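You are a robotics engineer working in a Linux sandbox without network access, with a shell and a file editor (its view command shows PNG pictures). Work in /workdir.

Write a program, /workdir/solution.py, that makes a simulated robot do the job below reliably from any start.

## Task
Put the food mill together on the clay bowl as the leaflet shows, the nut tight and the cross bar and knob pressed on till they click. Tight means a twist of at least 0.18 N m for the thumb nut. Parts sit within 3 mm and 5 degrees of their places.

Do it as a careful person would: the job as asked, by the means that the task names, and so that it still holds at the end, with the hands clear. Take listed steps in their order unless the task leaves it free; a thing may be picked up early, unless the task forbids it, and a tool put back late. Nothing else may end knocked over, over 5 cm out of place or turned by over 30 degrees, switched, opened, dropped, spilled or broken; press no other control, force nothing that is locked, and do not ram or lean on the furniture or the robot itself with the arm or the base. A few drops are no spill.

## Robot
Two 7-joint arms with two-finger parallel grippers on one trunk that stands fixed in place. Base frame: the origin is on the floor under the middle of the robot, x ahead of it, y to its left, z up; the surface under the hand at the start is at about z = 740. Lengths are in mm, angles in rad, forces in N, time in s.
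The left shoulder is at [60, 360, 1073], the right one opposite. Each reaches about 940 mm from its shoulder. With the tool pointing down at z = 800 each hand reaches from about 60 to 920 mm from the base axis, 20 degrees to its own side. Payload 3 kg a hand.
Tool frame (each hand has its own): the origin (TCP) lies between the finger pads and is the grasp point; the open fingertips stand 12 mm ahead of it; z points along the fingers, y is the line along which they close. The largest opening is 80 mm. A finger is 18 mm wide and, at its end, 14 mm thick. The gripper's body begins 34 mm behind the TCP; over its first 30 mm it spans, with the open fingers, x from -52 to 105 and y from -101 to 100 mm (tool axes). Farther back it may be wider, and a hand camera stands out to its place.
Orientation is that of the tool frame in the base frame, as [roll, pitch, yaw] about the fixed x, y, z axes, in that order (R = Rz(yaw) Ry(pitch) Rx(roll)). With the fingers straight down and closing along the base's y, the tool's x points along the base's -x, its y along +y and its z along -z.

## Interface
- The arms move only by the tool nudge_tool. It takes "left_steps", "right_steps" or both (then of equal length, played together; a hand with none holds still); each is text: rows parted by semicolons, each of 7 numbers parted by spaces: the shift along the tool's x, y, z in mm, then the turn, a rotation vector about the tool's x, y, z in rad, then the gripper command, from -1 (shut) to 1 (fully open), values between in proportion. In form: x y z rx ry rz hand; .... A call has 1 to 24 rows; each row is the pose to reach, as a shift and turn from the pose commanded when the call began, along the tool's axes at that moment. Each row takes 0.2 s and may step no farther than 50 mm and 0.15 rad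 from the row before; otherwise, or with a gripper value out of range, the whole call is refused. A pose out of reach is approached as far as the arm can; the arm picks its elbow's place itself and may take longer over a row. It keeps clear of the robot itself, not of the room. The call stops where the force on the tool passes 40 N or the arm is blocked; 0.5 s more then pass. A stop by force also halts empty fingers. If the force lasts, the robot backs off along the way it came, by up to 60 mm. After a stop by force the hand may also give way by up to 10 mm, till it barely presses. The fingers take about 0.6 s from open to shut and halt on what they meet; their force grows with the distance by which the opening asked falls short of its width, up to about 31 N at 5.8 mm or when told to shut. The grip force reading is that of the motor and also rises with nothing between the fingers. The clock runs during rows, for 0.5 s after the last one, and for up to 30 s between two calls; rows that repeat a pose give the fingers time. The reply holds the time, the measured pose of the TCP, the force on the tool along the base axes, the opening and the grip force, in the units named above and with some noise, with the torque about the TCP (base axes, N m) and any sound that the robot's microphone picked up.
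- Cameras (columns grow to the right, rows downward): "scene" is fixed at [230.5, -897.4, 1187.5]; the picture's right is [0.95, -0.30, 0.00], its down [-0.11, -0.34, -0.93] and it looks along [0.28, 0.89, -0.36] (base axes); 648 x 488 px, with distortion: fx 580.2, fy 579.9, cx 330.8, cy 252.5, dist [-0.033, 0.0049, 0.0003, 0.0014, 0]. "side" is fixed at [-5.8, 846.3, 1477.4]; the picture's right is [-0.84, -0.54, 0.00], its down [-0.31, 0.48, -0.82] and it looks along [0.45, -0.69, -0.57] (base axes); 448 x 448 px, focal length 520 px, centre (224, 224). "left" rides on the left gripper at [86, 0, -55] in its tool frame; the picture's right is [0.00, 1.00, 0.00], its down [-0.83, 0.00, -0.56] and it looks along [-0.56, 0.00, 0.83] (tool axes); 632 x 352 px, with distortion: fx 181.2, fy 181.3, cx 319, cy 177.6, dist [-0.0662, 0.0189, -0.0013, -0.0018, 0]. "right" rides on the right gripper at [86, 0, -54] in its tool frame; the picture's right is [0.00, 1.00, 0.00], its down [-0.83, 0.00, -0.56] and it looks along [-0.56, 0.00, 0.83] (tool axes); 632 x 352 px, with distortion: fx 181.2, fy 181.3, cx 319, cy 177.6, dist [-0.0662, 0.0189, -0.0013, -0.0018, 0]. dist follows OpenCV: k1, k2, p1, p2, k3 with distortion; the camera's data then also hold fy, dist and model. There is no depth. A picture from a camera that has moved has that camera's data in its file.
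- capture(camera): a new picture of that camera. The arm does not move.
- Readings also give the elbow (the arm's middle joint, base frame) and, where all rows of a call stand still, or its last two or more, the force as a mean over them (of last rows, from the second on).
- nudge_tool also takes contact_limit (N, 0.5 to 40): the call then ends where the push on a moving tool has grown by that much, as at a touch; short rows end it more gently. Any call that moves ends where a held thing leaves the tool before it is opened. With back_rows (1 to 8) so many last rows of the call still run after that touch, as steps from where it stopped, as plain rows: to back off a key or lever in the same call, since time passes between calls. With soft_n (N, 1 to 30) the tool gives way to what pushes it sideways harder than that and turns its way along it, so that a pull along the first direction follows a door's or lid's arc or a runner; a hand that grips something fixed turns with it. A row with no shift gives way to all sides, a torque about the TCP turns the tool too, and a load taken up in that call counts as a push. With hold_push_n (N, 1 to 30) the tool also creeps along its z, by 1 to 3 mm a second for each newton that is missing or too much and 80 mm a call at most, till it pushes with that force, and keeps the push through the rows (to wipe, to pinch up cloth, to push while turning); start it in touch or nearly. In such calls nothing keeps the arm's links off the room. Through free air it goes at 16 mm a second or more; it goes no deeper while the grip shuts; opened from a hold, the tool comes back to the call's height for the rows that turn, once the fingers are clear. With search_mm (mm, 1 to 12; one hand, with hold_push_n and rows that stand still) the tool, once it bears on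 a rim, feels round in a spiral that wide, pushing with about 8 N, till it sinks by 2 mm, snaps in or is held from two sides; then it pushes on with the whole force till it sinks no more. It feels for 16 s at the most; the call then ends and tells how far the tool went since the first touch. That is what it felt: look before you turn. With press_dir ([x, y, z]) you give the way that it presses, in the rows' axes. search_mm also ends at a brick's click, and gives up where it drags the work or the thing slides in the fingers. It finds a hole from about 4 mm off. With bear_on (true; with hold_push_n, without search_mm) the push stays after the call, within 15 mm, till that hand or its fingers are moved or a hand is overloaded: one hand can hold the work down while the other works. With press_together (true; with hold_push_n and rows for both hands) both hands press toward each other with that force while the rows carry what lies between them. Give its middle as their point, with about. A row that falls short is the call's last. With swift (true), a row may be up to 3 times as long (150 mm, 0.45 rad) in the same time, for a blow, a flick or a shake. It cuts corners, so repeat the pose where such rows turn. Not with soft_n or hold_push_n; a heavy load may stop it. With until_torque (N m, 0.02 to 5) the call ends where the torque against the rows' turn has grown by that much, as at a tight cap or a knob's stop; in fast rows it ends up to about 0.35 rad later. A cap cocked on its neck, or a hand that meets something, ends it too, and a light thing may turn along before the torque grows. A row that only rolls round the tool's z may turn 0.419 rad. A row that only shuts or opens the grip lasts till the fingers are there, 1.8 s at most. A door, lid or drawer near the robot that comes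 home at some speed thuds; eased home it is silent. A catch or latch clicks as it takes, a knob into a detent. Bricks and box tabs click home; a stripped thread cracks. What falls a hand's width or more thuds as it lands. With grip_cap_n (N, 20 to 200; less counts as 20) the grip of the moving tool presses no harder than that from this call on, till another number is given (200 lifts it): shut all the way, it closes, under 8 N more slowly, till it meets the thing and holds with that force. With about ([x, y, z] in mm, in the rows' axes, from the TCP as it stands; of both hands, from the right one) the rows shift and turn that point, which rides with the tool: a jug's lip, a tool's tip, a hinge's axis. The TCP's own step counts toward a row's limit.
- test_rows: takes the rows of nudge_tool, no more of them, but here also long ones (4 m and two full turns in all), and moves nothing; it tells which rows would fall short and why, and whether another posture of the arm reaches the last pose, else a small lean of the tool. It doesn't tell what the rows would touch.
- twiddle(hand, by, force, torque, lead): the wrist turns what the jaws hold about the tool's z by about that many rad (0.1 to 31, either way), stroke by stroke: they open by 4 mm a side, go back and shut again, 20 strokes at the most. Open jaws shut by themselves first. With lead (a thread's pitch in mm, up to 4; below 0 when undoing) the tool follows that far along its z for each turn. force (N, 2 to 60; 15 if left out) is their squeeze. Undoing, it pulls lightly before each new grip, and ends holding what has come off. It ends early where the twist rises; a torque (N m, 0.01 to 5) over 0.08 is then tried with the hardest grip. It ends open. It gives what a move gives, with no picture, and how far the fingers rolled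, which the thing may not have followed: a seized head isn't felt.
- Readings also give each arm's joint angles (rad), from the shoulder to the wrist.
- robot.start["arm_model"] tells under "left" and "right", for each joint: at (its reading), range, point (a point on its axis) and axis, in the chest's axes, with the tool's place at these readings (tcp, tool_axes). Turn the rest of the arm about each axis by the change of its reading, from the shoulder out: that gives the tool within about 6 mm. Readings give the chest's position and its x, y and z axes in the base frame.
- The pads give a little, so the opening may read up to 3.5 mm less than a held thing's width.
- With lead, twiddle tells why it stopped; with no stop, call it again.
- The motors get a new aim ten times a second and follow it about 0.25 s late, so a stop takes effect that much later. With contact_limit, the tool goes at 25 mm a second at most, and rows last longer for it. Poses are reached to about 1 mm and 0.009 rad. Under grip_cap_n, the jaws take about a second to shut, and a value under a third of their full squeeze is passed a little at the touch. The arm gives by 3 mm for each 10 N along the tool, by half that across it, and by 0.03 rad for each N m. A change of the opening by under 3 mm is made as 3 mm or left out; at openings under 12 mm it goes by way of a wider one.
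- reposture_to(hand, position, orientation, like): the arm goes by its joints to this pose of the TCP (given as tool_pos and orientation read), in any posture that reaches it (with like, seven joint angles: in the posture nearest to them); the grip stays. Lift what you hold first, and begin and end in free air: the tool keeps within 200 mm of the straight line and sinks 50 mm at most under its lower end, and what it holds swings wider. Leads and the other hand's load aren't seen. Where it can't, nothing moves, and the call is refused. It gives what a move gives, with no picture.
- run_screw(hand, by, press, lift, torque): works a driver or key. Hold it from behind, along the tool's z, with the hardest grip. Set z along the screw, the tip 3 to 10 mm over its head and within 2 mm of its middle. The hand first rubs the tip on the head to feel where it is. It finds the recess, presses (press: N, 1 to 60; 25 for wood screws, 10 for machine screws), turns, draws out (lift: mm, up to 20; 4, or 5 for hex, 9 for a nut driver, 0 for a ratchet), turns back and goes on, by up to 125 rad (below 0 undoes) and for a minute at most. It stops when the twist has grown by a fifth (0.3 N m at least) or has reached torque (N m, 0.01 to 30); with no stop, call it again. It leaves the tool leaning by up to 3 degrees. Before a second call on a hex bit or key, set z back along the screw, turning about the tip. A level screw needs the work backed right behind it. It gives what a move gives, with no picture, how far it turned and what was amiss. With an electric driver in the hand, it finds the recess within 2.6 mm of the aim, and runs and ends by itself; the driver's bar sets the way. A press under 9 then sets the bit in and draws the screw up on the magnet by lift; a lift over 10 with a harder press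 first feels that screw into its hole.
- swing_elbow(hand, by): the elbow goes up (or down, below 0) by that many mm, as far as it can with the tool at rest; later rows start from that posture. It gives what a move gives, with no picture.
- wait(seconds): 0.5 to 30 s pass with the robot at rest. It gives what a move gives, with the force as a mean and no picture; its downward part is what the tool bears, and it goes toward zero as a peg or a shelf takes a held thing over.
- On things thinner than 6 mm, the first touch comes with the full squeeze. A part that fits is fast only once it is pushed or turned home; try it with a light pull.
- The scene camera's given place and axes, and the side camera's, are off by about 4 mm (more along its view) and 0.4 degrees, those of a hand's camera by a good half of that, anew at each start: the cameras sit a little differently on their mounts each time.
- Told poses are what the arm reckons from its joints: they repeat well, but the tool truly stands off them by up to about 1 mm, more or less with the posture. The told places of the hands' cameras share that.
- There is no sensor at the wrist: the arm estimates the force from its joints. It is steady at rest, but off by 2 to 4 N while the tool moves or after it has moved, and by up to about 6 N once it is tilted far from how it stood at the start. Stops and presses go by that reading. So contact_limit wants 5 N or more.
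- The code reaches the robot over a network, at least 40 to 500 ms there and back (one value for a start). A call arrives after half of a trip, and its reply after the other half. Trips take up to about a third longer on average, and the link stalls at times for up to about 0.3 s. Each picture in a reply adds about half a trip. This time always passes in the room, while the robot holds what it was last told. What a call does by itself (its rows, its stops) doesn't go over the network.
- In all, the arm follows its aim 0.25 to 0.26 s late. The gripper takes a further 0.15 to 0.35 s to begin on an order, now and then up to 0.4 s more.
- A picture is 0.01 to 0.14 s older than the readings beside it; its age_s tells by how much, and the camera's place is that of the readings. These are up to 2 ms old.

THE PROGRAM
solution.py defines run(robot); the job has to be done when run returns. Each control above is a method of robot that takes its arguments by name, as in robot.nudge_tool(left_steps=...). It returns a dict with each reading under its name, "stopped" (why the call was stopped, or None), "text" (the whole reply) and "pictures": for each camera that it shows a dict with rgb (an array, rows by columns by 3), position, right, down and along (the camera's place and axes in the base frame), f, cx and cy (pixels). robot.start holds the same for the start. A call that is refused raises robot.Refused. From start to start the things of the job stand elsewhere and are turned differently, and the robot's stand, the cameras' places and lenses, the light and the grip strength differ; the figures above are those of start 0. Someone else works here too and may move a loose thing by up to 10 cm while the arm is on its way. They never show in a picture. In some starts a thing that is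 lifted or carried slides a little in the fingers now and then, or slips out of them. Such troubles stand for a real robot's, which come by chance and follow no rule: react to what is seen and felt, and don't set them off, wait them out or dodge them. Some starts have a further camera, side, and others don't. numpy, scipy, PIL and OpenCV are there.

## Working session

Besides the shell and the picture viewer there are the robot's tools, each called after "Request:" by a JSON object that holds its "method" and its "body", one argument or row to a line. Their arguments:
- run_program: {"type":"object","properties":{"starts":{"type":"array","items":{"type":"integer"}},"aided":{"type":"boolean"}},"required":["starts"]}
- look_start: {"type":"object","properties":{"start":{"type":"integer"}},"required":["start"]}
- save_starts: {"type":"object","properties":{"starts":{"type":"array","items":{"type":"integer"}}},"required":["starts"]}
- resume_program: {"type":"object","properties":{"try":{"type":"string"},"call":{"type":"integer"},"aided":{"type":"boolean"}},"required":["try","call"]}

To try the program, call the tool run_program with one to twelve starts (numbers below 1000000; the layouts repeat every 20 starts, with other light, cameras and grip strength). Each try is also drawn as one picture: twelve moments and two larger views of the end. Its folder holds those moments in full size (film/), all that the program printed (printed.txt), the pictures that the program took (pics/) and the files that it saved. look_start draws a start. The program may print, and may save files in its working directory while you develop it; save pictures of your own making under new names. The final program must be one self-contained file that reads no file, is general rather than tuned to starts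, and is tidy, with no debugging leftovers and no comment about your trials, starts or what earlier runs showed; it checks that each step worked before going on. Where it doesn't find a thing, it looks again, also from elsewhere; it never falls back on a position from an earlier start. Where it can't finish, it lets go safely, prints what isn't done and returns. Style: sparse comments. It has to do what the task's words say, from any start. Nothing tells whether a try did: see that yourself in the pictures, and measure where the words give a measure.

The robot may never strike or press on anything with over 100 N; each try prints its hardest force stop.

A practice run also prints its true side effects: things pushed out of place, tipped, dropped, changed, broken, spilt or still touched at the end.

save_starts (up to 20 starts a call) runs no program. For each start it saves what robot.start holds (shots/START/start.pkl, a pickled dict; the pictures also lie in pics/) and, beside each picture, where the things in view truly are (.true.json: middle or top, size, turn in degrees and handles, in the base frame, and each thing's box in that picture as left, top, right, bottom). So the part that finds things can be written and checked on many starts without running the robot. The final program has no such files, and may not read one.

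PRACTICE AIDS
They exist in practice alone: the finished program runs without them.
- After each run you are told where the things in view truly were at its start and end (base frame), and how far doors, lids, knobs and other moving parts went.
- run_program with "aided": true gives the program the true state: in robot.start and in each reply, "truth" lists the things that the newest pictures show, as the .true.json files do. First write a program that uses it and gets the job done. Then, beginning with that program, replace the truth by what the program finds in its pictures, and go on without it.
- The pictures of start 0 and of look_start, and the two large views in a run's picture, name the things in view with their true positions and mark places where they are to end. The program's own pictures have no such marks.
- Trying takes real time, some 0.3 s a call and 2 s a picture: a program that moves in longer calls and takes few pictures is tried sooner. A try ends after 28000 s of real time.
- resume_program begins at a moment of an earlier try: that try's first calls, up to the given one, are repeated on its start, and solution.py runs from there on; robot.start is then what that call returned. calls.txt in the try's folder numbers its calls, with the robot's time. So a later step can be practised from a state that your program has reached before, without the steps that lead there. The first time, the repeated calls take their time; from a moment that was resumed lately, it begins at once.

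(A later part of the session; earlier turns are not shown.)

```bash
cd /workdir && wc -l src/* dev/*.py && cat src/a_geom.py src/b_shape.py src/c_parts.py
```

```text
    94 src/a_geom.py
   122 src/b_shape.py
   143 src/c_parts.py
   262 src/d_vision.py
   184 src/e_arm.py
   114 src/f_plan.py
   593 src/g_job.py
    54 dev/arm1.py
    67 dev/base0.py
     9 dev/build.py
     8 dev/data.py
    75 dev/dims.py
    14 dev/e1.py
    28 dev/e10.py
    14 dev/e11.py
    23 dev/e12.py
    35 dev/e2.py
    30 dev/e3.py
    22 dev/e4.py
    22 dev/e5.py
    20 dev/e6.py
    10 dev/e7.py
    16 dev/e8.py
    29 dev/e9.py
    43 dev/hooks.py
    64 dev/lib.py
    16 dev/p1.py
    31 dev/p2.py
    39 dev/vis0.py
  2181 total
"""Assembles the food mill on the clay bowl. Lengths in mm, angles in rad, forces in N."""
import collections
import contextlib
import copy
import functools
import itertools
import math
import operator

import cv2
import numpy as np
from scipy import ndimage
from scipy.spatial.transform import Rotation

UP = np.array([0.0, 0.0, 1.0])
TABLE = 740.0


# ---------------------------------------------------------------- geometry

def vec(*values):
    return np.array(values, float)


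def unit(v):
    return v / np.maximum(np.linalg.norm(v, axis=-1, keepdims=True), 1e-9)


def norm(v):
    return float(np.linalg.norm(v))


def wrap(angle, period=2 * math.pi):
    return (angle + period / 2) % period - period / 2


def heading(v):
    return math.atan2(v[1], v[0])


def level(angle):
    return vec(math.cos(angle), math.sin(angle), 0)


def turn(rotvec):
    return cv2.Rodrigues(np.asarray(rotvec, float))[0]


def rotvec(matrix):
    return Rotation.from_matrix(matrix).as_rotvec()


class Pose:
    def __init__(self, p=(0, 0, 0), R=np.eye(3)):
        self.p, self.R = np.array(p, float), np.array(R, float)

    def __matmul__(self, other):
        return Pose(self(other.p), self.R @ other.R)

    def __call__(self, points):
        return np.asarray(points, float) @ self.R.T + self.p

    @property
    def inv(self):
        return Pose(-self.R.T @ self.p, self.R.T)

    @property
    def yaw(self):
        return math.atan2(self.R[1, 0] - self.R[0, 1], self.R[0, 0] + self.R[1, 1])

    @property
    def tilt(self):
        return math.acos(np.clip(self.R[2, 2], -1, 1))

    def moved(self, shift=(0, 0, 0), spin=(0, 0, 0)):
        return Pose(self.p + shift, turn(spin) @ self.R)

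    def raised(self, dz):
        return self.moved(dz * UP)

    def at_height(self, z):
        return self.raised(z - self.p[2])

    def apart(self, other):
        return norm(self.p - other.p), norm(rotvec(self.R @ other.R.T))


def upright(p, yaw=0.0):
    return Pose(p, turn(yaw * UP))


def hand_pose(p, yaw, pitch=0.0, roll=0.0):
    """Fingers down, the camera looking along yaw; pitch swings the fingers on that way, roll to its left."""
    return Pose(p, turn(yaw * UP) @ turn([0, -pitch, 0]) @ turn([roll, 0, 0]) @ np.diag([-1.0, 1, -1]))


# ---------------------------------------------------------------- edge models

class Shape:
    """The edges of a part in its own frame: z up its axis, the origin in its underside."""

    def __init__(self):
        self.points, self.tangents, self.facing, self.averted = np.zeros((4, 0, 3))
        self.bands = np.zeros((0, 5))
        self.discs = np.zeros((0, 4))
        self.plates = []
        self.wells = []

    def curve(self, points, tangents, facing=0.0, averted=0.0):
        """An edge that shows where one face looks at the eye and the other away from it."""
        self.points = np.vstack([self.points, points])
        self.tangents = np.vstack([self.tangents, unit(tangents)])
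        self.facing = np.vstack([self.facing, facing * np.ones_like(points)])
        self.averted = np.vstack([self.averted, averted * np.ones_like(points)])
        return self

    def line(self, a, b, facing=(0, 0, 0), step=1.5):
        a, b = vec(*a), vec(*b)
        n = max(1, round((norm(b - a) - 1) / step))
        share = (np.arange(n)[:, None] + 1) / (n + 1)
        return self.curve(a + share * (b - a), np.tile(b - a, (n, 1)), vec(*facing))

    def ring(self, r, z, at=(0, 0), faces=(), span=(0, 2 * math.pi), rise=0.0):
        n = max(4, int(np.clip(4 * round(r), 20, 140) * (span[1] - span[0]) / 2 / math.pi))
        share = (np.arange(n) + 0.5) / n
        a = span[0] + share * (span[1] - span[0])
        radial = np.c_[np.cos(a), np.sin(a), np.zeros(n)]
        along = np.cross(UP, radial) * r * (span[1] - span[0]) + rise * UP
        normals = [out * radial + up * UP for out, up in faces]
        return self.curve(vec(*at, z) + r * radial + np.outer(share * rise, UP), along, *normals)

    def lathe(self, profile, at=(0, 0), solid=True, step=1.5):
        for (r0, z0), (r1, z1) in zip(profile, profile[1:]):
            if z1 > z0:
                n = max(1, round((z1 - z0) / step))
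                share = (np.arange(n) + 0.5) / n
                rows = np.c_[np.tile(at, (n, 1)), r0 + share * (r1 - r0), z0 + share * (z1 - z0)]
                self.bands = np.vstack([self.bands, np.c_[rows, np.full(n, (r1 - r0) / (z1 - z0))]])
                if solid:
                    self.discs = np.vstack([self.discs, rows, [*at, r1, z1]])
        return self

    def rounded(self, profile):
        """A turned body of which nothing but the outline shows."""
        faces = [(0, -1)] + [(z1 - z0, r0 - r1) for (r0, z0), (r1, z1) in zip(profile, profile[1:])] + [(0, 1)]
        for (r, z), below, above in zip(profile, faces, faces[1:]):
            if below[0] * above[1] > below[1] * above[0]:
                self.ring(r, z, faces=(below, above)).ring(r, z, faces=(above, below))
        return self.lathe(profile)

    def outline(self, corners, z, step=1.5):
        for a, b in zip(corners, corners[1:] + corners[:1]):
            self.line((*a, z), (*b, z), step=step)
        return self

    def plate(self, corners, z0, z1, step=1.5):
        """A convex plate; its corners run anticlockwise."""
        self.outline(corners, z1, step)
        for a, b in zip(corners, corners[1:] + corners[:1]):
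            self.line((*a, z0), (*b, z0), unit(vec(b[1] - a[1], a[0] - b[0], 0)), step)
        self.plates.append((np.array(corners, float), z1))
        return self

    def hides(self, points, eye):
        rays = eye - points
        rise = np.where(np.abs(rays[:, 2]) < 1e-3, 1e-3, rays[:, 2])

        def crossing(z):
            share = (z - points[:, 2, None]) / rise[:, None]
            between = (share * np.abs(rise[:, None]) > 0.4) & (share < 1)
            return points[:, None, :2] + share[..., None] * rays[:, None, :2], between

        xy, between = crossing(self.discs[:, 3])
        hidden = (between & (((xy - self.discs[:, :2]) ** 2).sum(2) < (self.discs[:, 2] - 0.25) ** 2)).any(1)
        for corners, z in self.plates:
            xy, between = crossing(z)
            side, off = unit(np.roll(corners, -1, 0) - corners), xy - corners
            hidden |= between[:, 0] & (side[:, 0] * off[..., 1] - side[:, 1] * off[..., 0] > -0.3).all(1)
        for r_in, r_out, z in self.wells:
            xy, between = crossing(z)
            inside = np.hypot(points[:, 0], points[:, 1]) < r_in
            reach = np.linalg.norm(xy[:, 0], axis=1)
            hidden |= between[:, 0] & np.where(inside, reach > r_in - 1, reach < r_out + 1)
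        return hidden

    def edges(self, eye):
        """Points and tangents of all edges as seen from the eye, and which of them show."""
        at, r, z, slope = self.bands[:, :2], *self.bands[:, 2:].T
        to_eye = eye[:2] - at
        cosine = (r + slope * (eye[2] - z)) / np.maximum(np.linalg.norm(to_eye, axis=1), 1e-6)
        points, tangents = [self.points], [self.tangents]
        shown = [(((eye - self.points) * self.facing).sum(1) >= 0) & (((eye - self.points) * self.averted).sum(1) <= 0)]
        for side in (-1, 1):
            a = np.arctan2(to_eye[:, 1], to_eye[:, 0]) + side * np.arccos(np.clip(cosine, -1, 1))
            points.append(np.c_[at[:, 0] + r * np.cos(a), at[:, 1] + r * np.sin(a), z])
            tangents.append(unit(np.cross(np.c_[np.cos(a), np.sin(a), -slope], eye - points[-1])))
            shown.append(np.abs(cosine) < 0.98)
        points = np.vstack(points)
        return points, np.vstack(tangents), np.hstack(shown) & ~self.hides(points, eye)


def box(x0, x1, y0, y1):
    return [(x0, y0), (x1, y0), (x1, y1), (x0, y1)]


def slab(x0, x1, y0, y1, z, step=5):
    """Points on a level rectangle."""
    xs, ys = (np.linspace(a, b, math.ceil((b - a) / step) + 1) for a, b in ((x0, x1), (y0, y1)))
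    return np.array(list(itertools.product(xs, ys, [z])))


def turned(profile, at=(0, 0), step=5):
    """Points on a turned surface."""
    line = np.vstack([np.linspace(a, b, math.ceil(math.dist(a, b) / step) + 1) for a, b in zip(profile, profile[1:])])
    return np.array([vec(*at, z) + r * level(a) for r, z in line
                     for a in np.linspace(0, 2 * math.pi, math.ceil(7 * r / step) + 2)[1:]])


# ---------------------------------------------------------------- the things

ROUND = 24
LYING = (math.pi / 2, 0, 0)
CRANK_PIN = 68.0
WALL_LEAN = 0.405


class Kind:
    """A thing's looks and bulk. Turns tells in how many yaws it is the same."""

    def __init__(self, name, colour, turns, shape, bulk, patch=None, heights=(0, 7), fallen=(),
                 slack=(5, 5, 2, 0.01, 0.01, 0.1), crisp=1.0):
        self.name, self.colour, self.turns, self.shape, self.bulk = name, colour, turns, shape, np.vstack(bulk)
        self.patch, self.slack, self.crisp = self.bulk if patch is None else patch, slack, crisp
        self.middle = (self.bulk.min(0) + self.bulk.max(0)) / 2
        self.rests = []
        for spin, z in itertools.product(((0, 0, 0), *fallen), heights):
            pose = Pose(R=turn(spin))
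            lowest = min(0, pose(self.bulk)[:, 2].min())
            self.rests.append(pose.moved(np.r_[-pose(self.middle)[:2], TABLE + z - lowest]))

    @functools.cache
    def template(self, rest):
        """The edges as seen from above, spots of the thing's colour, and a halo round them."""
        patch = rest(self.patch)
        points, tangents, shown = self.shape.edges(rest.inv(patch.mean(0) + 3000 * UP))
        picked = np.flatnonzero(shown)[::max(1, shown.sum() // 45)]
        tops = {tuple(cell): point for point in patch[patch[:, 2].argsort()] for cell in [(point[:2] / 4).round()]}
        tops = np.array([tops[cell] for cell in sorted(tops)])
        corners = cv2.convexHull(np.float32(tops[:, :2]))[:, 0]
        outline = np.vstack([np.linspace(a, b, math.ceil(math.dist(a, b) / 2), endpoint=False)
                             for a, b in zip(corners, np.roll(corners, -1, 0))])
        outward = unit(np.roll(outline, 2, 0) - np.roll(outline, -2, 0)) @ [[0, 1], [-1, 0]]
        halo = (outline + 7 * outward)[::max(1, len(outline) // 16)]
        nearest = np.linalg.norm(halo[:, None] - tops[:, :2], axis=2).argmin(1)
        spots = np.vstack([np.random.default_rng(0).permutation(some)[:14] for some in (tops, patch)])
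        spots -= 2 * unit(spots - patch.mean(0))
        return rest(points[picked]), tangents[picked] @ rest.R.T, spots, np.c_[halo, tops[nearest, 2]]

    def yaws(self, rest):
        if self.turns == ROUND and rest.tilt < 0.1:
            return [0.0]
        span = 2 * math.pi / (self.turns if rest.tilt < 0.1 else 1)
        return np.linspace(0, span, math.ceil(span * np.linalg.norm(self.bulk, axis=1).max() / 7), endpoint=False)


def bowl_kind():
    shape = Shape().ring(95.1, 79.5).ring(89.1, 79.5)
    return Kind("bowl", "clay", ROUND, shape, [turned([(50, 0), (80, 35), (95, 70), (95, 81), (89, 81)])],
                turned([(0, 8), (45, 8), (75, 38), (92, 80)]), heights=(0,))


def hopper_kind():
    shape = Shape().ring(82.4, 69.4).ring(48, 2.7)
    shape.wells.append((82.4, 86.5, 69.4))
    handle = slab(-11, 11, -190, -99, 66)
    bulk = [turned([(48, 2), (56, 2), (82.4, 64), (86.5, 69.4), (82.4, 69.4)]), handle + 8 * UP, handle - 12 * UP,
            slab(-5, 5, -99, -86, 69)]
    for k in (-1, 1):
        shape.ring(86.5, 69.4, span=(k * 0.16, k * (math.pi - 0.16))[::k])
        shape.line((k * 103.3, -11.4, 69.4), (k * 103.3, 11.4, 69.4)).lathe([(3.5, 70), (3.5, 79)], (k * 95, 0))
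        shape.line((k * 10.5, -108, 66), (k * 10.5, -180, 66), step=4)
        for y in (-11.4, 11.4):
            shape.line((k * 87, y, 69.4), (k * 103.3, y, 69.4))
        bulk += [slab(-8, 8, -11.4, 11.4, 69.4) + (k * 95, 0, 0), turned([(3.5, 72), (3.5, 81)], (k * 95, 0))]
    bulk += [upright((0, 0, 0), math.radians(a))(slab(68, 105, -7, 7, z)) for a in (-30, 90, 210) for z in (18, 32)]
    return Kind("hopper", "green", 1, shape, bulk, handle, heights=(0,))


def sieve_kind():
    shape = Shape().ring(54, 2.4).lathe([(6, 3), (6, 18)]).ring(6, 18.5).ring(3.9, 21)
    return Kind("sieve", "steel", ROUND, shape, [turned([(54, 0), (54, 2.4), (6, 2.4), (6, 21), (0, 21)])])


def paddle_kind():
    shape = Shape().lathe([(12.7, 12), (12.7, 26)]).ring(12.7, 27).lathe([(6, 26), (6, 74)]).ring(6, 74)
    shape.outline(box(-4.15, 4.15, -4.15, 4.15), 81.3).lathe([(3, 81), (3, 91)]).ring(1.9, 92)
    bulk = [turned([(12.7, 0), (12.7, 27), (6, 27), (6, 80), (3, 81), (3, 92)], step=4)]
    for start in (0, math.pi):
        shape.ring(50, 2.1, span=(start, start + 2), rise=16.8)
        for a, z in ((start, 2.1), (start + 2, 18.9)):
            shape.line(15 * level(a) + z * UP, 49 * level(a) + z * UP)
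        bulk += [[r * level(start + a) + (2.1 + 8.4 * a) * UP for r in range(15, 51, 5) for a in np.linspace(0, 2, r // 2)]]
    return Kind("paddle", "steel", 2, shape, bulk)


def spring_kind():
    shape = Shape().lathe([(9.5, 1), (9.5, 34)]).ring(9.5, 33.5).ring(9.5, 1)
    return Kind("spring", "coil", ROUND, shape, [turned([(9.7, 0), (9.7, 35), (7.5, 35)], step=3)], fallen=[LYING],
                slack=(0.4, 0.4, 0.1, 0.003, 0.003, 0.01), crisp=0.1)


def bar_kind():
    shape = Shape().plate(box(-103.4, 103.4, -12, 12), 0, 8, step=3)
    shape.ring(4.25, 8, (95, 0)).ring(4.25, 8, (-95, 0)).ring(6.8, 8)
    return Kind("bar", "green", 2, shape, [slab(-104, 104, -12, 12, z, 4) for z in (0, 8)], heights=(0, 15))


def crank_kind():
    pin = (CRANK_PIN, 0)
    shape = Shape().outline(box(-4.8, 4.8, -4.8, 4.8), 7.5).lathe([(4, 8), (4, 24)], pin).ring(4, 24.5, pin)
    shape.ring(2.5, 26, pin).line((-11, -5, 7.5), (-11, 5, 7.5)).line((78, -3, 7.5), (78, 3, 7.5))
    for k in (-1, 1):
        shape.line((-5, k * 10.6, 7.5), (73, k * 7.9, 7.5)).line((-5, k * 10.6, 0), (73, k * 7.9, 0), (0, k, 0))
    shape.plates.append((np.array([(-10, -10.5), (77, -7.6), (77, 7.6), (-10, 10.5)]), 7.5))
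    bulk = [slab(-11, 78, -9, 9, z, 4) for z in (0, 7.5)] + [turned([(4, 10), (4, 26)], pin, step=3)]
    return Kind("crank", "steel", 1, shape, bulk, heights=(0, 7, 15), slack=(5, 5, 4, 0.1, 0.1, 0.1))


def nut_kind():
    shape = Shape().ring(12.7, 15).ring(3.25, 15).lathe([(12.7, 0), (12.7, 15)]).ring(12.7, 0)
    return Kind("nut", "brass", ROUND, shape, [turned([(12.7, 0), (12.7, 15), (4, 15)], step=3)])


def knob_kind():
    profile = [(11.7, 0), (11.8, 18.1), (15.6, 24), (15.6, 32.8), (14.6, 35), (12.8, 37.1)]
    return Kind("knob", "green", ROUND, Shape().rounded(profile), [turned(profile + [(0, 38)], step=3)])


def board_kind():
    shape = Shape().outline(box(-135, 135, -75, 75), 7, step=8)
    top = slab(-135, 135, -75, 75, 7)
    bulk = [top, turned([(6, 7), (6, 17), (0, 17)], (100, -41))]
    for x in (-85, -35, 40):
        shape.line((x - 4, -66, 15), (x - 4, 66, 15), step=8).line((x + 4, -66, 15), (x + 4, 66, 15), step=8)
        bulk.append(slab(x - 4, x + 4, -71, 71, 15))
    return Kind("board", "wood", 1, shape, bulk, top, heights=(0,))


def leaflet_kind():
    lean = Pose((0, -96.5, 3), turn([1.05, 0, 0]))
    shape = Shape().line((-210, -96.5, 3), (210, -96.5, 3), step=10)
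    for x in (-210, 210):
        shape.line(lean((x, 0, 0)), lean((x, 130, 0)), step=10)
    bulk = [lean(slab(-211, 211, 0, 303, 0, 8)), slab(-211, 211, -96, 96, 4, 12)]
    return Kind("leaflet", "steel", 1, shape, bulk, lean(slab(-210, 210, 0, 40, 0)), heights=(0,))


BOWL, HOPPER, SIEVE, PADDLE, SPRING = bowl_kind(), hopper_kind(), sieve_kind(), paddle_kind(), spring_kind()
BAR, CRANK, NUT, KNOB, BOARD, LEAFLET = bar_kind(), crank_kind(), nut_kind(), knob_kind(), board_kind(), leaflet_kind()
```

```bash
cd /workdir && cat src/d_vision.py
```

```text
# ---------------------------------------------------------------- pictures

MOUNT = Pose([85.65, 0, -54.55], Rotation.from_euler("xyz", [-34.22, 0, 90], degrees=True).as_matrix())
TINTS = {"table": (0, 0), "steel": (0.31, -0.02), "green": (0.09, 0.36), "brass": (1.05, 0.22),
         "wood": (0.85, 0.07), "clay": (1.3, -0.12)}
COLOURS = [*TINTS, "coil"]


def chroma(rgb):
    red, green, blue = np.moveaxis(np.log(cv2.GaussianBlur(rgb.astype(np.float32), (0, 0), 0.7) + 6), 2, 0)
    return np.dstack([red - blue, green - (red + blue) / 2])


def camera_pose(picture):
    axes = np.array([picture["right"], picture["down"], picture["along"]]).T
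    return Pose(picture["position"], Rotation.from_matrix(axes).as_matrix())


def sample(image, uv, how=cv2.INTER_LINEAR):
    return cv2.remap(image, np.asarray(uv, np.float32), None, how)


class View:
    """One picture of a hand camera."""

    def __init__(self, picture, tool, mount, gap, table_tint):
        self.rgb, self.tool, self.mount, self.gap = picture["rgb"].astype(np.float32), tool, mount, gap
        self.pose = tool @ mount
        self.focal = vec(picture["f"], picture.get("fy", picture["f"]))
        self.centre = vec(picture["cx"], picture["cy"])
        self.dist = picture.get("dist", np.zeros(5))
        smooth = cv2.GaussianBlur(self.rgb, (0, 0), 0.7)
        self.slopes = cv2.Scharr(smooth, -1, 1, 0) / 32, cv2.Scharr(smooth, -1, 0, 1) / 32
        tint = chroma(self.rgb) - table_tint
        misfit = np.dstack([((tint - t) ** 2 * (1, 6)).sum(2) for t in TINTS.values()]).astype(np.float32)
        likeness = np.exp((misfit.min(2, keepdims=True) - misfit) / 0.04)
        shares = likeness / likeness.sum(2, keepdims=True)
        sparkle = np.sqrt(np.abs(cv2.cornerMinEigenVal(np.log(smooth.mean(2) + 20), 3, 3)))
        self.colours = np.dstack([shares, np.clip(sparkle / 0.04 - 0.4, 0, 1) * (0.3 + 0.7 * shares[..., 1])])
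        self.clear = self.past_the_hand()

    def past_the_hand(self):
        clear = np.ones(self.rgb.shape[:2], np.uint8)
        clear[:3] = clear[:, :3] = clear[:, -3:] = 0
        clear[round(self.pixels(self.mount.inv([20, 0, -33]))[1]):] = 0
        for side in (-1, 1):
            for joint in (((0, 15, 12), (0, 17, -7)), ((7, 17, -7), (13, 27, -22)), ((11, 27, -22), (11, 27, -40))):
                corners = [(x, side * (self.gap / 2 + y), z) for x in (-10, 10) for *ys, z in joint for y in ys]
                cv2.fillConvexPoly(clear, cv2.convexHull(np.int32(self.pixels(self.mount.inv(corners)).round())), 0)
        return cv2.erode(clear, np.ones((3, 3))).astype(np.float32)

    def from_tool(self):
        """The same picture with the tool's frame as the world."""
        view = copy.copy(self)
        view.pose = self.mount
        return view

    def without(self, points):
        """The same picture, blind within the points' outline."""
        view = copy.copy(self)
        hull = cv2.convexHull(np.int32(self.project(points).clip(-500, 1500).round()))
        view.clear = cv2.polylines(cv2.fillConvexPoly(self.clear.copy(), hull, 0), [hull], True, 0, 7)
        return view

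    def pixels(self, points):
        depth = np.maximum(points[..., 2], 1)
        x, y = np.clip(points[..., 0] / depth, -3, 3), np.clip(points[..., 1] / depth, -3, 3)
        k1, k2, p1, p2 = self.dist[:4]
        r2 = x * x + y * y
        swell = 1 + k1 * r2 + k2 * r2 * r2
        bent = x * swell + 2 * p1 * x * y + p2 * (r2 + 2 * x * x), y * swell + p1 * (r2 + 2 * y * y) + 2 * p2 * x * y
        return self.centre + self.focal * np.stack(bent, -1)

    def project(self, points):
        return self.pixels(self.pose.inv(points))

    def sees(self, points):
        return sample(self.clear, self.project(points)[None])[0] > 0.9

    def contrast(self, colour, points):
        """The share of the colour within the points' outline, less its share just outside."""
        uv = self.project(points)
        hull = cv2.convexHull(np.int32((16 * uv.clip(-500, 1500)).round()))
        zones = np.zeros(self.clear.shape, np.uint8)
        for zone, width in ((2, round(8 + 1200 / max(norm(points[0] - self.pose.p), 60))), (0, 3)):
            cv2.polylines(zones, [hull], True, zone, width, shift=4)
        zones = cv2.fillConvexPoly(zones, hull, 1, shift=4) * self.clear
        share = self.colours[..., COLOURS.index(colour)]
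        inside, outside = share[zones == 1], share[zones == 2]
        return inside.mean() - outside.mean() if min(len(inside), len(outside)) > 20 else 0.0

    def find_edges(self, uv, normals, reach):
        """For each pixel, the way along its normal to the best edge nearby, and that edge's strength."""
        steps = np.arange(-reach - 0.5, reach + 0.51, 0.5)
        gx, gy = (sample(g, uv[:, None] + steps[:, None] * normals[:, None], cv2.INTER_CUBIC) for g in self.slopes)
        nx, ny = normals.T[:, :, None, None]
        across = np.linalg.norm(gx * nx + gy * ny, axis=2)
        clean = np.maximum(across - 1.5 * np.linalg.norm(gx * ny - gy * nx, axis=2), 0)
        peak = (across[:, 1:-1] >= across[:, :-2]) & (across[:, 1:-1] > across[:, 2:])
        merit = peak * np.sqrt(clean[:, 1:-1]) * np.exp(-(steps[1:-1] / reach) ** 2)
        row, best = np.arange(len(uv)), merit.argmax(1) + 1
        before, at, after = (across[row, best + k] for k in (-1, 0, 1))
        offset = steps[best] + np.clip(0.25 * (before - after) / np.minimum(before - 2 * at + after, -1e-6), -1, 1)
        return offset, np.clip((clean[row, best] - 1.5) / 5, 0, 1) * (merit.max(1) > 0)


def calibrate(views):
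    """The camera's true place on the hand, from where the dark pads of the open fingers show."""
    edges = (((8.2, 49.9, -4.2), (8.2, 49.8, 9.1), (0, 1, 0)), ((7, 48.9, -5.15), (-8.3, 48.9, -5.15), (0, 1, 0)),
             ((-9.3, 43, -5.15), (-9.3, 48, -5.15), (-1, 0, 0)), ((8.2, 42, 10.15), (8.2, 48.5, 10.15), (0, 0, 1)))
    outside, inside = (np.vstack([(np.linspace(a, b, 8) + k * vec(*out)) * (1, side, 1)
                                  for a, b, out in edges for side in (-1, 1)]) for k in (0.5, -0.5))
    grey = cv2.GaussianBlur(np.mean([view.rgb.mean(2) for view in views], 0), (0, 0), 0.6)
    shift = np.zeros(3)
    for step in (1, 0.2, 0.05):
        shifts = shift + step * np.mgrid[-8:9, -8:9, -8:9].reshape(3, -1).T
        light, dark = (sample(grey, views[0].pixels(MOUNT.inv(points - shifts[:, None])), cv2.INTER_CUBIC)
                       for points in (outside, inside))
        shift = shifts[np.sqrt(np.maximum(light - dark, 0)).sum(1).argmax()]
    return MOUNT.moved(shift)


def matches(shape, pose, view, others, reach):
    """Pairs the shape's edges with the picture's: offsets, strengths and their change with the pose."""
    points, tangents, shown = shape.edges(pose.inv(view.pose.p))
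    points, tangents = pose(points[shown]), tangents[shown] @ pose.R.T
    shown = view.sees(points) if len(points) else np.zeros(0, bool)
    for other, where in others:
        shown &= ~other.hides(where.inv(points), where.inv(view.pose.p))
    if shown.sum() < 4:
        return np.zeros(0), np.zeros(0), np.zeros((0, 6))
    points, tangents = points[shown], tangents[shown]
    uv = view.project(points)
    slope = np.stack([view.project(points + 0.01 * axis) - uv for axis in np.eye(3)], -1) / 0.01
    along = unit(np.einsum("nij,nj->ni", slope, tangents))
    normals = np.c_[along[:, 1], -along[:, 0]]
    change = np.einsum("ni,nij->nj", normals, slope)
    return *view.find_edges(uv, normals, reach), np.c_[change, np.cross(points - pose.p, change)]


def fit(shape, guess, views, slack, others=(), reaches=(6, 6, 4, 3, 2, 2, 1.5)):
    """Moves the shape onto the pictures' edges, held to the guess by the slack in x, y, z and the three turns.

    Returns the pose and the share of the shape's edges that the pictures bear out.
    """
    pose, hold = guess, np.diag(1 / np.maximum(slack, 1e-4) ** 2)
    for reach in reaches:
        offset, strength, change = map(np.concatenate, zip(*(matches(shape, pose, v, others, reach) for v in views)))
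        if len(offset) < 12:
            return guess, 0.0
        away = np.r_[pose.p - guess.p, rotvec(pose.R @ guess.R.T)]
        step = np.zeros(6)
        for _ in range(3):
            weight = 0.7 * strength / (1 + ((offset - change @ step) / (reach / 4)) ** 2)
            step = np.linalg.solve(change.T @ (change * weight[:, None]) + hold,
                                   change.T @ (offset * weight) - hold @ away)
        pose = pose.moved(step[:3], step[3:])
    return pose, float(np.mean(np.sqrt(strength) * np.exp(-((offset - change @ step) / 0.8) ** 2)))


class Chart:
    """What several views show of a patch of the table, in level layers."""

    CELL, RIM = 2.0, 130

    def __init__(self, views, low, high):
        self.views, self.low, self.layers = views, vec(*low), {}
        self.size = tuple(8 * np.ceil((vec(*high) - self.low) / self.CELL / 8).astype(int))

    def places(self, cells):
        return self.low + self.CELL * np.asarray(cells, float)

    def layer(self, z):
        """The share of each colour, then the strength of edges as cosine and sine of twice their direction."""
        z = 4 * round(z / 4)
        if z not in self.layers:
            coarse = self.places(np.moveaxis(np.mgrid[:self.size[0]:8, :self.size[1]:8], 0, 2) + 3.5)
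            points = np.dstack([coarse, np.full(coarse.shape[:2], z)])
            total, weights = 0, 1e-3
            for view in self.views:
                ray = view.pose.p - points
                nearness = (ray[..., 2] / np.linalg.norm(ray, axis=2)) ** 4
                grid = cv2.resize(np.dstack([view.project(points), nearness]).astype(np.float32), self.size[::-1])
                uv = np.ascontiguousarray(grid[..., :2])
                weight = (grid[..., 2] * sample(view.clear, uv))[..., None]
                gx, gy = (cv2.Sobel(sample(view.rgb, uv), -1, *d, scale=1 / 8) for d in ((0, 1), (1, 0)))
                xx, yy, xy = (cv2.transform(g, np.ones((1, 3))) for g in (gx * gx, gy * gy, gx * gy))
                edges = np.dstack([yy - xx, -2 * xy]) / (xx + yy + 40)[..., None]
                total = total + weight * np.dstack([sample(view.colours, uv), edges])
                weights = weights + weight
            self.layers[z] = np.moveaxis(cv2.GaussianBlur(total / weights, (0, 0), 0.6), 2, 0).astype(np.float16)
        return self.layers[z]

    def cover(self, points, margin):
        """The cells that lie within the margin of the points' outline."""
        cells = np.int32(((points[:, :2] - self.low) / self.CELL).round())[:, ::-1]
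        hull = cv2.convexHull(np.ascontiguousarray(cells))
        mask = cv2.fillConvexPoly(np.zeros(self.size, np.uint8), hull, 1)
        return cv2.polylines(mask, [hull], True, 1, max(1, round(2 * margin / self.CELL))) > 0

    def search(self, kind, rest, allowed, count=3):
        """The likeliest poses of a thing that lies as in the rest pose, turned and shifted on the level."""
        rows, columns = np.nonzero(allowed)
        if not len(rows):
            return []
        corner, size = np.array([rows.min(), columns.min()]), (np.ptp(rows) + 1, np.ptp(columns) + 1)
        padded = functools.cache(lambda z, channel: np.pad(self.layer(z)[channel].astype(np.float32), self.RIM))
        colour = COLOURS.index(kind.colour)
        points, tangents, spots, halo = kind.template(rest)
        best, best_yaw = np.full(size, -1, np.float32), np.zeros(size, np.float32)
        for yaw in kind.yaws(rest):
            spin = upright((0, 0, 0), yaw)
            twice = 2 * (np.arctan2(tangents[:, 1], tangents[:, 0]) + yaw)
            terms = ((points, -2, kind.crisp * np.cos(twice)), (points, -1, kind.crisp * np.sin(twice)),
                     (spots, colour, np.full(len(spots), 0.6)), (halo, colour, np.full(len(halo), -0.6)))
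            score = np.zeros(size, np.float32)
            for where, channel, weights in terms:
                cells = (self.RIM + corner + spin(where)[:, :2] / self.CELL).round().astype(int)
                for (i, j), z, weight in zip(cells, where[:, 2], weights / len(where)):
                    cv2.scaleAdd(padded(4 * round(z / 4), channel)[i:i + size[0], j:j + size[1]], weight, score, score)
            best_yaw[score > best] = yaw
            best = np.maximum(best, score)
        best[~allowed[corner[0]:, corner[1]:][:size[0], :size[1]]] = -1
        peaks = np.argwhere((best == ndimage.maximum_filter(best, 9)) & (best > 0.1))
        peaks = sorted(map(tuple, peaks), key=lambda cell: -best[cell])[:count]
        return [(float(best[c]), upright((*self.places(corner + c), 0), best_yaw[c]) @ rest) for c in peaks]

    def table_top(self):
        labels, count = ndimage.label(self.layer(TABLE)[0] > 0.7)
        largest = labels == 1 + np.argmax(np.bincount(labels.ravel(), minlength=2)[1:])
        return self.cover(self.places(np.argwhere(largest)), 1) if count else largest


def judge(kind, guess, views, slack, others=(), reaches=(6, 6, 4, 3, 2, 2, 1.5)):
    """Fits the thing, and rates the result by its edges and by its colour against that of its surroundings."""
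    pose, support = fit(kind.shape, guess, views, slack, others, reaches)
    contrast = np.mean([view.contrast(kind.colour, pose(kind.patch)) for view in views])
    return kind.crisp * support + (1.5 - kind.crisp) * contrast, pose


def nearest_views(views, point, count=5):
    return sorted((v for v in views if v.sees(point[None])[0]), key=lambda v: norm(v.pose.p - point))[:count] or views


def find(kind, chart, allowed, board=None, last=None):
    """The best rated pose of the thing in the allowed cells of the chart."""
    on_board = beside_board = allowed
    if board is not None and len(kind.rests) > 1:
        on_board = allowed & chart.cover(board(BOARD.patch), 4)
        beside_board = allowed & ~chart.cover(board(BOARD.patch * 0.95), 1)
    guesses = []
    for rest in kind.rests:
        raised = rest(kind.bulk)[:, 2].min() > TABLE + 4
        guesses += chart.search(kind, rest, on_board if raised else beside_board, 2)
    guesses = [guess for _, guess in sorted(guesses, key=lambda guess: -guess[0])[:6]]
    if kind in (BOARD, CRANK):
        guesses += [guess @ upright(2 * kind.middle * (1, 1, 0), math.pi) for guess in guesses]
    rated = [judge(kind, guess, nearest_views(chart.views, guess(kind.middle)), kind.slack)
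             for guess in guesses + [last] * (last is not None)]
    return max(rated, key=lambda found: found[0], default=(0.0, None))
```

```bash
cd /workdir && cat src/e_arm.py src/f_plan.py
```

```text
# ---------------------------------------------------------------- arms

DOWN = np.diag([-1.0, 1, -1])
SHUT, WIDE = 0.0, 80.0
UPPER_ARM, FOREARM = 326.6, 392.8


class Trouble(Exception):
    """A step went wrong."""


class Slip(Trouble):
    def __init__(self, arm):
        super().__init__("it slipped out of the fingers")
        self.arm = arm


def straight(start, end, pace):
    way, angle = start.apart(end)
    count = max(1, math.ceil(max(way / pace, angle / 0.11)))
    spin = rotvec(end.R @ start.R.T)
    return [start.moved((end.p - start.p) * k / count, spin * k / count) for k in range(1, count + 1)]


def backed(tool, way):
    return tool.moved(-way * tool.R[:, 2])


class Arm:
    def __init__(self, robot, name, readings):
        self.robot, self.name, self.readings = robot, name, readings
        self.side = 1 if name == "left" else -1
        self.shoulder = readings["chest position"] + vec(60, 360 * self.side, 0)
        self.rest = hand_pose((360, 540 * self.side, 1075), 0, -0.17)
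        self.aim, self.opening, self.heard = self.pose, WIDE, ""
        self.load = self.grip = self.held = None
        self.mount, self.bias, self.tint = MOUNT, np.zeros(3), np.zeros(2)

    def reading(self, name):
        return np.array(self.readings[f"{self.name}_{name}"], float)

    @property
    def pose(self):
        return Pose(self.reading("tool_pos"), Rotation.from_euler("xyz", self.reading("orientation")).as_matrix())

    @property
    def gap(self):
        return float(self.reading("finger_gap"))

    def shot(self):
        picture = self.robot.capture(camera=self.name)["pictures"][self.name]
        return picture, self.pose, self.gap

    def view(self, picture, _, gap):
        return View(picture, (camera_pose(picture) @ MOUNT.inv).moved(-self.bias), self.mount, gap, self.tint)

    def look(self):
        return self.view(*self.shot())

    def calibrate(self, shots):
        self.bias = np.median([(camera_pose(picture) @ MOUNT.inv).p - tool.p for picture, tool, _ in shots], 0)
        tints = np.vstack([chroma(picture["rgb"])[:222:3, ::3].reshape(-1, 2) for picture, _, _ in shots])
        self.tint = np.median(tints[tints[:, 0] < np.percentile(tints[:, 0], 15) + 0.05], 0)
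        self.mount = calibrate([self.view(*shot) for shot in shots])

    def skeleton(self, tool):
        """The elbow and the wrist for this pose, and by roughly how many mm it lies within the arm's reach."""
        along = tool.R[:, 2]
        out = level(heading(tool.p - 207 * along - self.shoulder))
        ahead = unit(np.cross(along, np.cross(UP, out)))
        wrist = tool.p - 207 * along - 88 * ahead
        span = norm(wrist - self.shoulder)
        fold = math.acos(np.clip((span ** 2 + FOREARM ** 2 - UPPER_ARM ** 2) / (2 * span * FOREARM), -1, 1))
        dip = fold - math.asin((wrist - self.shoulder)[2] / span)
        elbow = wrist - FOREARM * (math.cos(dip) * out - math.sin(dip) * UP)
        bend = math.atan2(-along[2], along @ out) - dip + 0.21
        roll = math.atan2(tool.R[:, 0] @ np.cross(along, ahead), -tool.R[:, 0] @ ahead)
        ease = min(UPPER_ARM + FOREARM - 8 - span, span - 250, 150 * (bend + 0.3), 150 * (2.6 - bend),
                   150 * (2.75 - abs(wrap(roll + 0.785 * self.side))))
        return elbow, wrist, ease

    def polar(self, tool):
        out, yaw, middle = tool.p - self.shoulder, Pose(R=tool.R @ DOWN).yaw, -0.785 * self.side
        lean = rotvec(turn(-yaw * UP) @ tool.R @ DOWN)
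        return vec(norm(out[:2]), heading(out), out[2], middle + wrap(yaw - heading(out) - middle), *lean)

    def swing(self, start, end, pace=40.0):
        """Poses on a way round the shoulder that keeps the wrist within its range."""
        a, b = self.polar(start), self.polar(end)
        count = max(1, math.ceil(start.apart(end)[0] / pace))
        while True:
            poses = [Pose(self.shoulder + v[0] * level(v[1]) + v[2] * UP, turn((v[1] + v[3]) * UP) @ turn(v[4:]) @ DOWN)
                     for v in np.linspace(a, b, count + 1)]
            excess = max(max(way / pace, angle * 330 / pace) for way, angle in map(Pose.apart, poses, poses[1:]))
            if excess <= 1:
                return poses[1:]
            count = math.ceil(count * excess)

    def rows(self, poses):
        rows, last = [], np.zeros(3)
        for step in (self.aim.inv @ pose for pose in poses):
            spin = rotvec(step.R)
            last = min(spin, spin - 2 * math.pi * unit(spin), key=lambda s: norm(s - last))
            rows.append(" ".join(f"{v:.4f}" for v in (*step.p, *last, self.opening / 40 - 1)))
        return {f"{self.name}_steps": "; ".join(rows)}

    def reaches(self, *stations):
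        poses = [pose for a, b in zip((self.aim, *stations), stations) for pose in self.swing(a, b, 260)]
        try:
            return "short" not in self.robot.test_rows(**self.rows(poses))["text"]
        except self.robot.Refused:
            return False

    def nudge(self, poses, **options):
        try:
            reply = self.robot.nudge_tool(**self.rows(poses), **options)
        except self.robot.Refused as refusal:
            raise Trouble(f"a move was refused: {refusal}") from None
        self.readings.update(reply)
        self.heard += " ".join(line for line in reply["text"].splitlines() if "heard" in line)
        line, self.aim = unit(poses[-1].p - poses[0].p), poses[-1]
        if "row's line" in reply["text"]:
            self.aim = self.aim.moved(line * (line @ (self.pose.p - self.aim.p)))
        elif reply["stopped"] or "now the measured" in reply["text"]:
            self.aim = self.pose
        log_call(self, poses, options, reply)  # dev
        if self.load and self.gap < max(self.grip.width - 5, 1):
            self.load = None
            raise Slip(self)
        return reply["stopped"]

    def follow(self, poses, **options):
        """Plays the poses, and tells whether a limit given in the options ended the move."""
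        count = math.ceil(len(poses) / 24)
        for k in range(count):
            batch = poses[len(poses) * k // count:len(poses) * (k + 1) // count]
            stopped = self.nudge(batch, **options)
            if stopped and options:
                return True
            way, angle = self.pose.apart(batch[-1])
            if stopped or way > 6 + 0.3 * options.get("contact_limit", 0) or angle > 0.035:
                self.aim = self.pose
                raise Trouble(f"the {self.name} arm fell short: {stopped or 'out of reach'}")
        return False

    def move(self, goal, pace=30.0, **options):
        return self.follow(straight(self.aim, goal, pace), **options)

    def feel(self, goal, way, pace, limit):
        """Goes onto the goal along that direction unless it meets something. Tells how far short it ends."""
        start = goal.moved(way * (way @ (self.aim.p - goal.p)))
        self.follow(straight(start, goal, pace), contact_limit=limit)
        return float(way @ (goal.p - self.pose.p))

    def trust(self, share):
        """Corrects the aim by the readings; only in free air."""
        self.aim = self.aim.moved(share * (self.pose.p - self.aim.p), share * rotvec(self.pose.R @ self.aim.R.T))

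    def settle(self, goal, pace=30.0):
        """The arm leaves out very small steps, so each correction comes by way of a larger one."""
        for _ in range(3):
            self.follow(straight(self.aim, goal.moved(3 * UP, 0.024 * UP), pace) + [goal])
            miss, angle = self.pose.p - goal.p, self.pose.apart(goal)[1]
            self.trust(0.75)
            if norm(miss * (1, 1, 0.4)) < 0.5 and angle < 0.004:
                break

    def jaws(self, opening, **options):
        self.opening = opening
        if opening != SHUT:
            self.load = None
        self.nudge([self.aim] * 2, **options)

    def roll(self, angle, **options):
        count = math.ceil(abs(angle) / 0.4)
        return self.nudge([self.aim @ upright((0, 0, 0), angle * (k + 1) / count) for k in range(count)], **options)

    def roll_to(self, goal):
        """Goes to a pose that lies close by but for a roll."""
        angle = (self.aim.inv @ goal).yaw
        count = math.ceil(abs(angle) / 0.4 + 1e-6)
        self.follow([goal @ upright((0, 0, 0), angle * (k / count - 1)) for k in range(count + 1)])


# ---------------------------------------------------------------- grips and clearance

LEANS = (0, 0.2, -0.2, 0.45, -0.45, 0.65, -0.65)


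class Grip:
    """The hand's pose in a thing's frame. Use is "any", "relay" (only to shift the thing) or "fallen"."""

    def __init__(self, pose, width, bother, use="any"):
        self.pose, self.width, self.bother, self.use = pose, width, bother, use
        self.opening, self.lean = max(width + 13, 24), abs(pose.R[2, 0])


class Part:
    """A thing's grips, and its seat in its base's frame.

    It may first touch at lead above the seat, and has gone in at leeway.
    """

    def __init__(self, kind, grips, base, seat, lead, leeway, clicks=False):
        self.kind, self.grips, self.base, self.seat = kind, grips, base, upright(seat)
        self.lead, self.leeway, self.clicks = lead, leeway, clicks

    def drop(self, grip, goal):
        """How far above its goal the part is let go, where the hand would otherwise meet the mill."""
        if on_table(goal) or self.kind not in (SIEVE, SPRING):
            return 0.0
        if self.kind is SIEVE:
            return 11.5 + 120 * grip.lean
        return 42.0 if grip.use == "fallen" else 9 + 30 * grip.lean


def on_table(pose):
    return pose.p[2] < TABLE + 30


def stem_grips(width, z, fallen_z=None):
    grips = []
    for yaw in np.linspace(0, 2 * math.pi, ROUND, endpoint=False):
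        grips += [Grip(hand_pose((0, 0, z), yaw, pitch), width, 8 * pitch ** 2 + 2 * abs(pitch))
                  for pitch in LEANS]
        if fallen_z:
            grips += [Grip(backed(hand_pose((0, 0, fallen_z), yaw, pitch), 6.5), width, 0, "fallen")
                      for pitch in (0.75, -0.8, -1.05, -1.2)]
    return grips


def flat_grips(width, places):
    return [Grip(hand_pose((x, 0, z + 6 * abs(pitch)), yaw, pitch), width, bother + 8 * pitch ** 2 + 2 * abs(pitch))
            for x, z, bother in places for yaw in (0, math.pi) for pitch in LEANS]


def crank_grips():
    by_pin = [Grip(hand_pose((CRANK_PIN, 0, 22 + 2 * abs(pitch)), side * math.pi / 2 + skew, pitch), 8,
                   2 + 2 * abs(pitch) + abs(skew), "relay") for side in (-1, 1) for skew in (0, -0.3, 0.3) for pitch in LEANS]
    return by_pin + flat_grips(18, [(26, 13.5, 0), (36, 13.5, 0.2), (46, 13.5, 0.6), (30, 15.5, 1)])


def wall_grips():
    return [Grip(hand_pose(78.2 * level(a) + 57 * UP, a + side * math.pi / 2, 0, side * WALL_LEAN), 3.8, abs(math.cos(a)))
            for a in np.radians([*range(30, 151, 15), 210, 225, 240, 300, 315, 330]) for side in (-1, 1)]


PARTS = {part.kind: part for part in (
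    Part(HOPPER, wall_grips(), BOWL, (0, 0, 51), 16, 5),
    Part(SIEVE, stem_grips(12, 24), HOPPER, (0, 0, 3), 16, 16),
    Part(PADDLE, stem_grips(12, 64), SIEVE, (0, 0, 3), 20, 6),
    Part(SPRING, stem_grips(19.4, 33, 28), PADDLE, (0, 0, 28), 66, 13),
    Part(BAR, flat_grips(24, [(0, 13, 0), (22, 13, 2), (-22, 13, 2)]), HOPPER, (0, 0, 70), 30, 7.5, clicks=True),
    Part(CRANK, crank_grips(), PADDLE, (0, 0, 74), 20, 3.5),
    Part(NUT, stem_grips(25.4, 14.5), PADDLE, (0, 0, 88), 6, 2.2),
    Part(KNOB, stem_grips(31, 28, 28), CRANK, (CRANK_PIN, 0, 8), 20, 9, clicks=True))}


def box_gap(points, low, high):
    return math.sqrt((np.maximum(np.maximum(low - points, points - high), 0) ** 2).sum(1).min(initial=1e6))


def clearance(arm, tool, opening, cloud):
    """How far the fingertips, and the rest of the hand and the forearm, stay from the cloud and the table."""
    half = opening / 2
    boxes = np.array([((-9.5, half, -6), (9.5, half + 14, 10)), ((-10.5, half + 7, -34), (10.5, half + 27, -9)),
                      ((-26, 0, -100), (26, 102, -34)), ((-52, 0, -85), (-26, 25, -42)),
                      ((26, 0, -105), (80, 8, -66)), ((-50, 0, -250), (70, 90, -102))])
    elbow, wrist, _ = arm.skeleton(tool)
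    balls = [(tool((93, 0, -66)), 20)] + [(wrist + way * unit(elbow - wrist), 66) for way in (0, 90, 180)]
    points = tool.inv(cloud)
    points = points[(np.abs(points[:, :2]) < 150).all(1) & (points[:, 2] < 60)]
    points[:, 1] = np.abs(points[:, 1])
    up = tool.R[2] * (1, -np.sign(tool.R[2, 1]), 1)
    gaps = [min(box_gap(points, *ends), tool.p[2] + (ends * up).min(0).sum() - TABLE) for ends in boxes]
    for centre, radius in balls:
        near = cloud[cloud[:, 2] > centre[2] - radius - 50]
        gaps.append(min(box_gap(near, centre, centre), centre[2] - TABLE) - radius)
    return min(gaps[:2]), min(gaps[2:])


def strain(arm, tool, opening, cloud):
    """How awkward the pose is: infinite where it is out of reach or too close to anything."""
    ease = min(arm.skeleton(pose)[2] for pose in (tool, tool.raised(70)))
    if ease < 0 or tool.R[2, 2] > -0.3:
        return math.inf
    tips, body = np.min([clearance(arm, pose, opening, cloud) for pose in (tool, backed(tool, 45))], 0)
    if tips < 1 or body < 4:
        return math.inf
    return 25 / (ease + 8) + 2 / min(tips, 5) + 15 / min(body, 40) + (1 + tool.R[2, 2])


def holding_poses(shaft, towards):
    """The hand that forks the crank's pin, and the one that turns the nut, for the paddle at shaft."""
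    fork = hand_pose(shaft + 72 * level(towards) + 99 * UP, towards + math.pi, 1.05)
    return fork, hand_pose(shaft + 101.5 * UP, towards)
```

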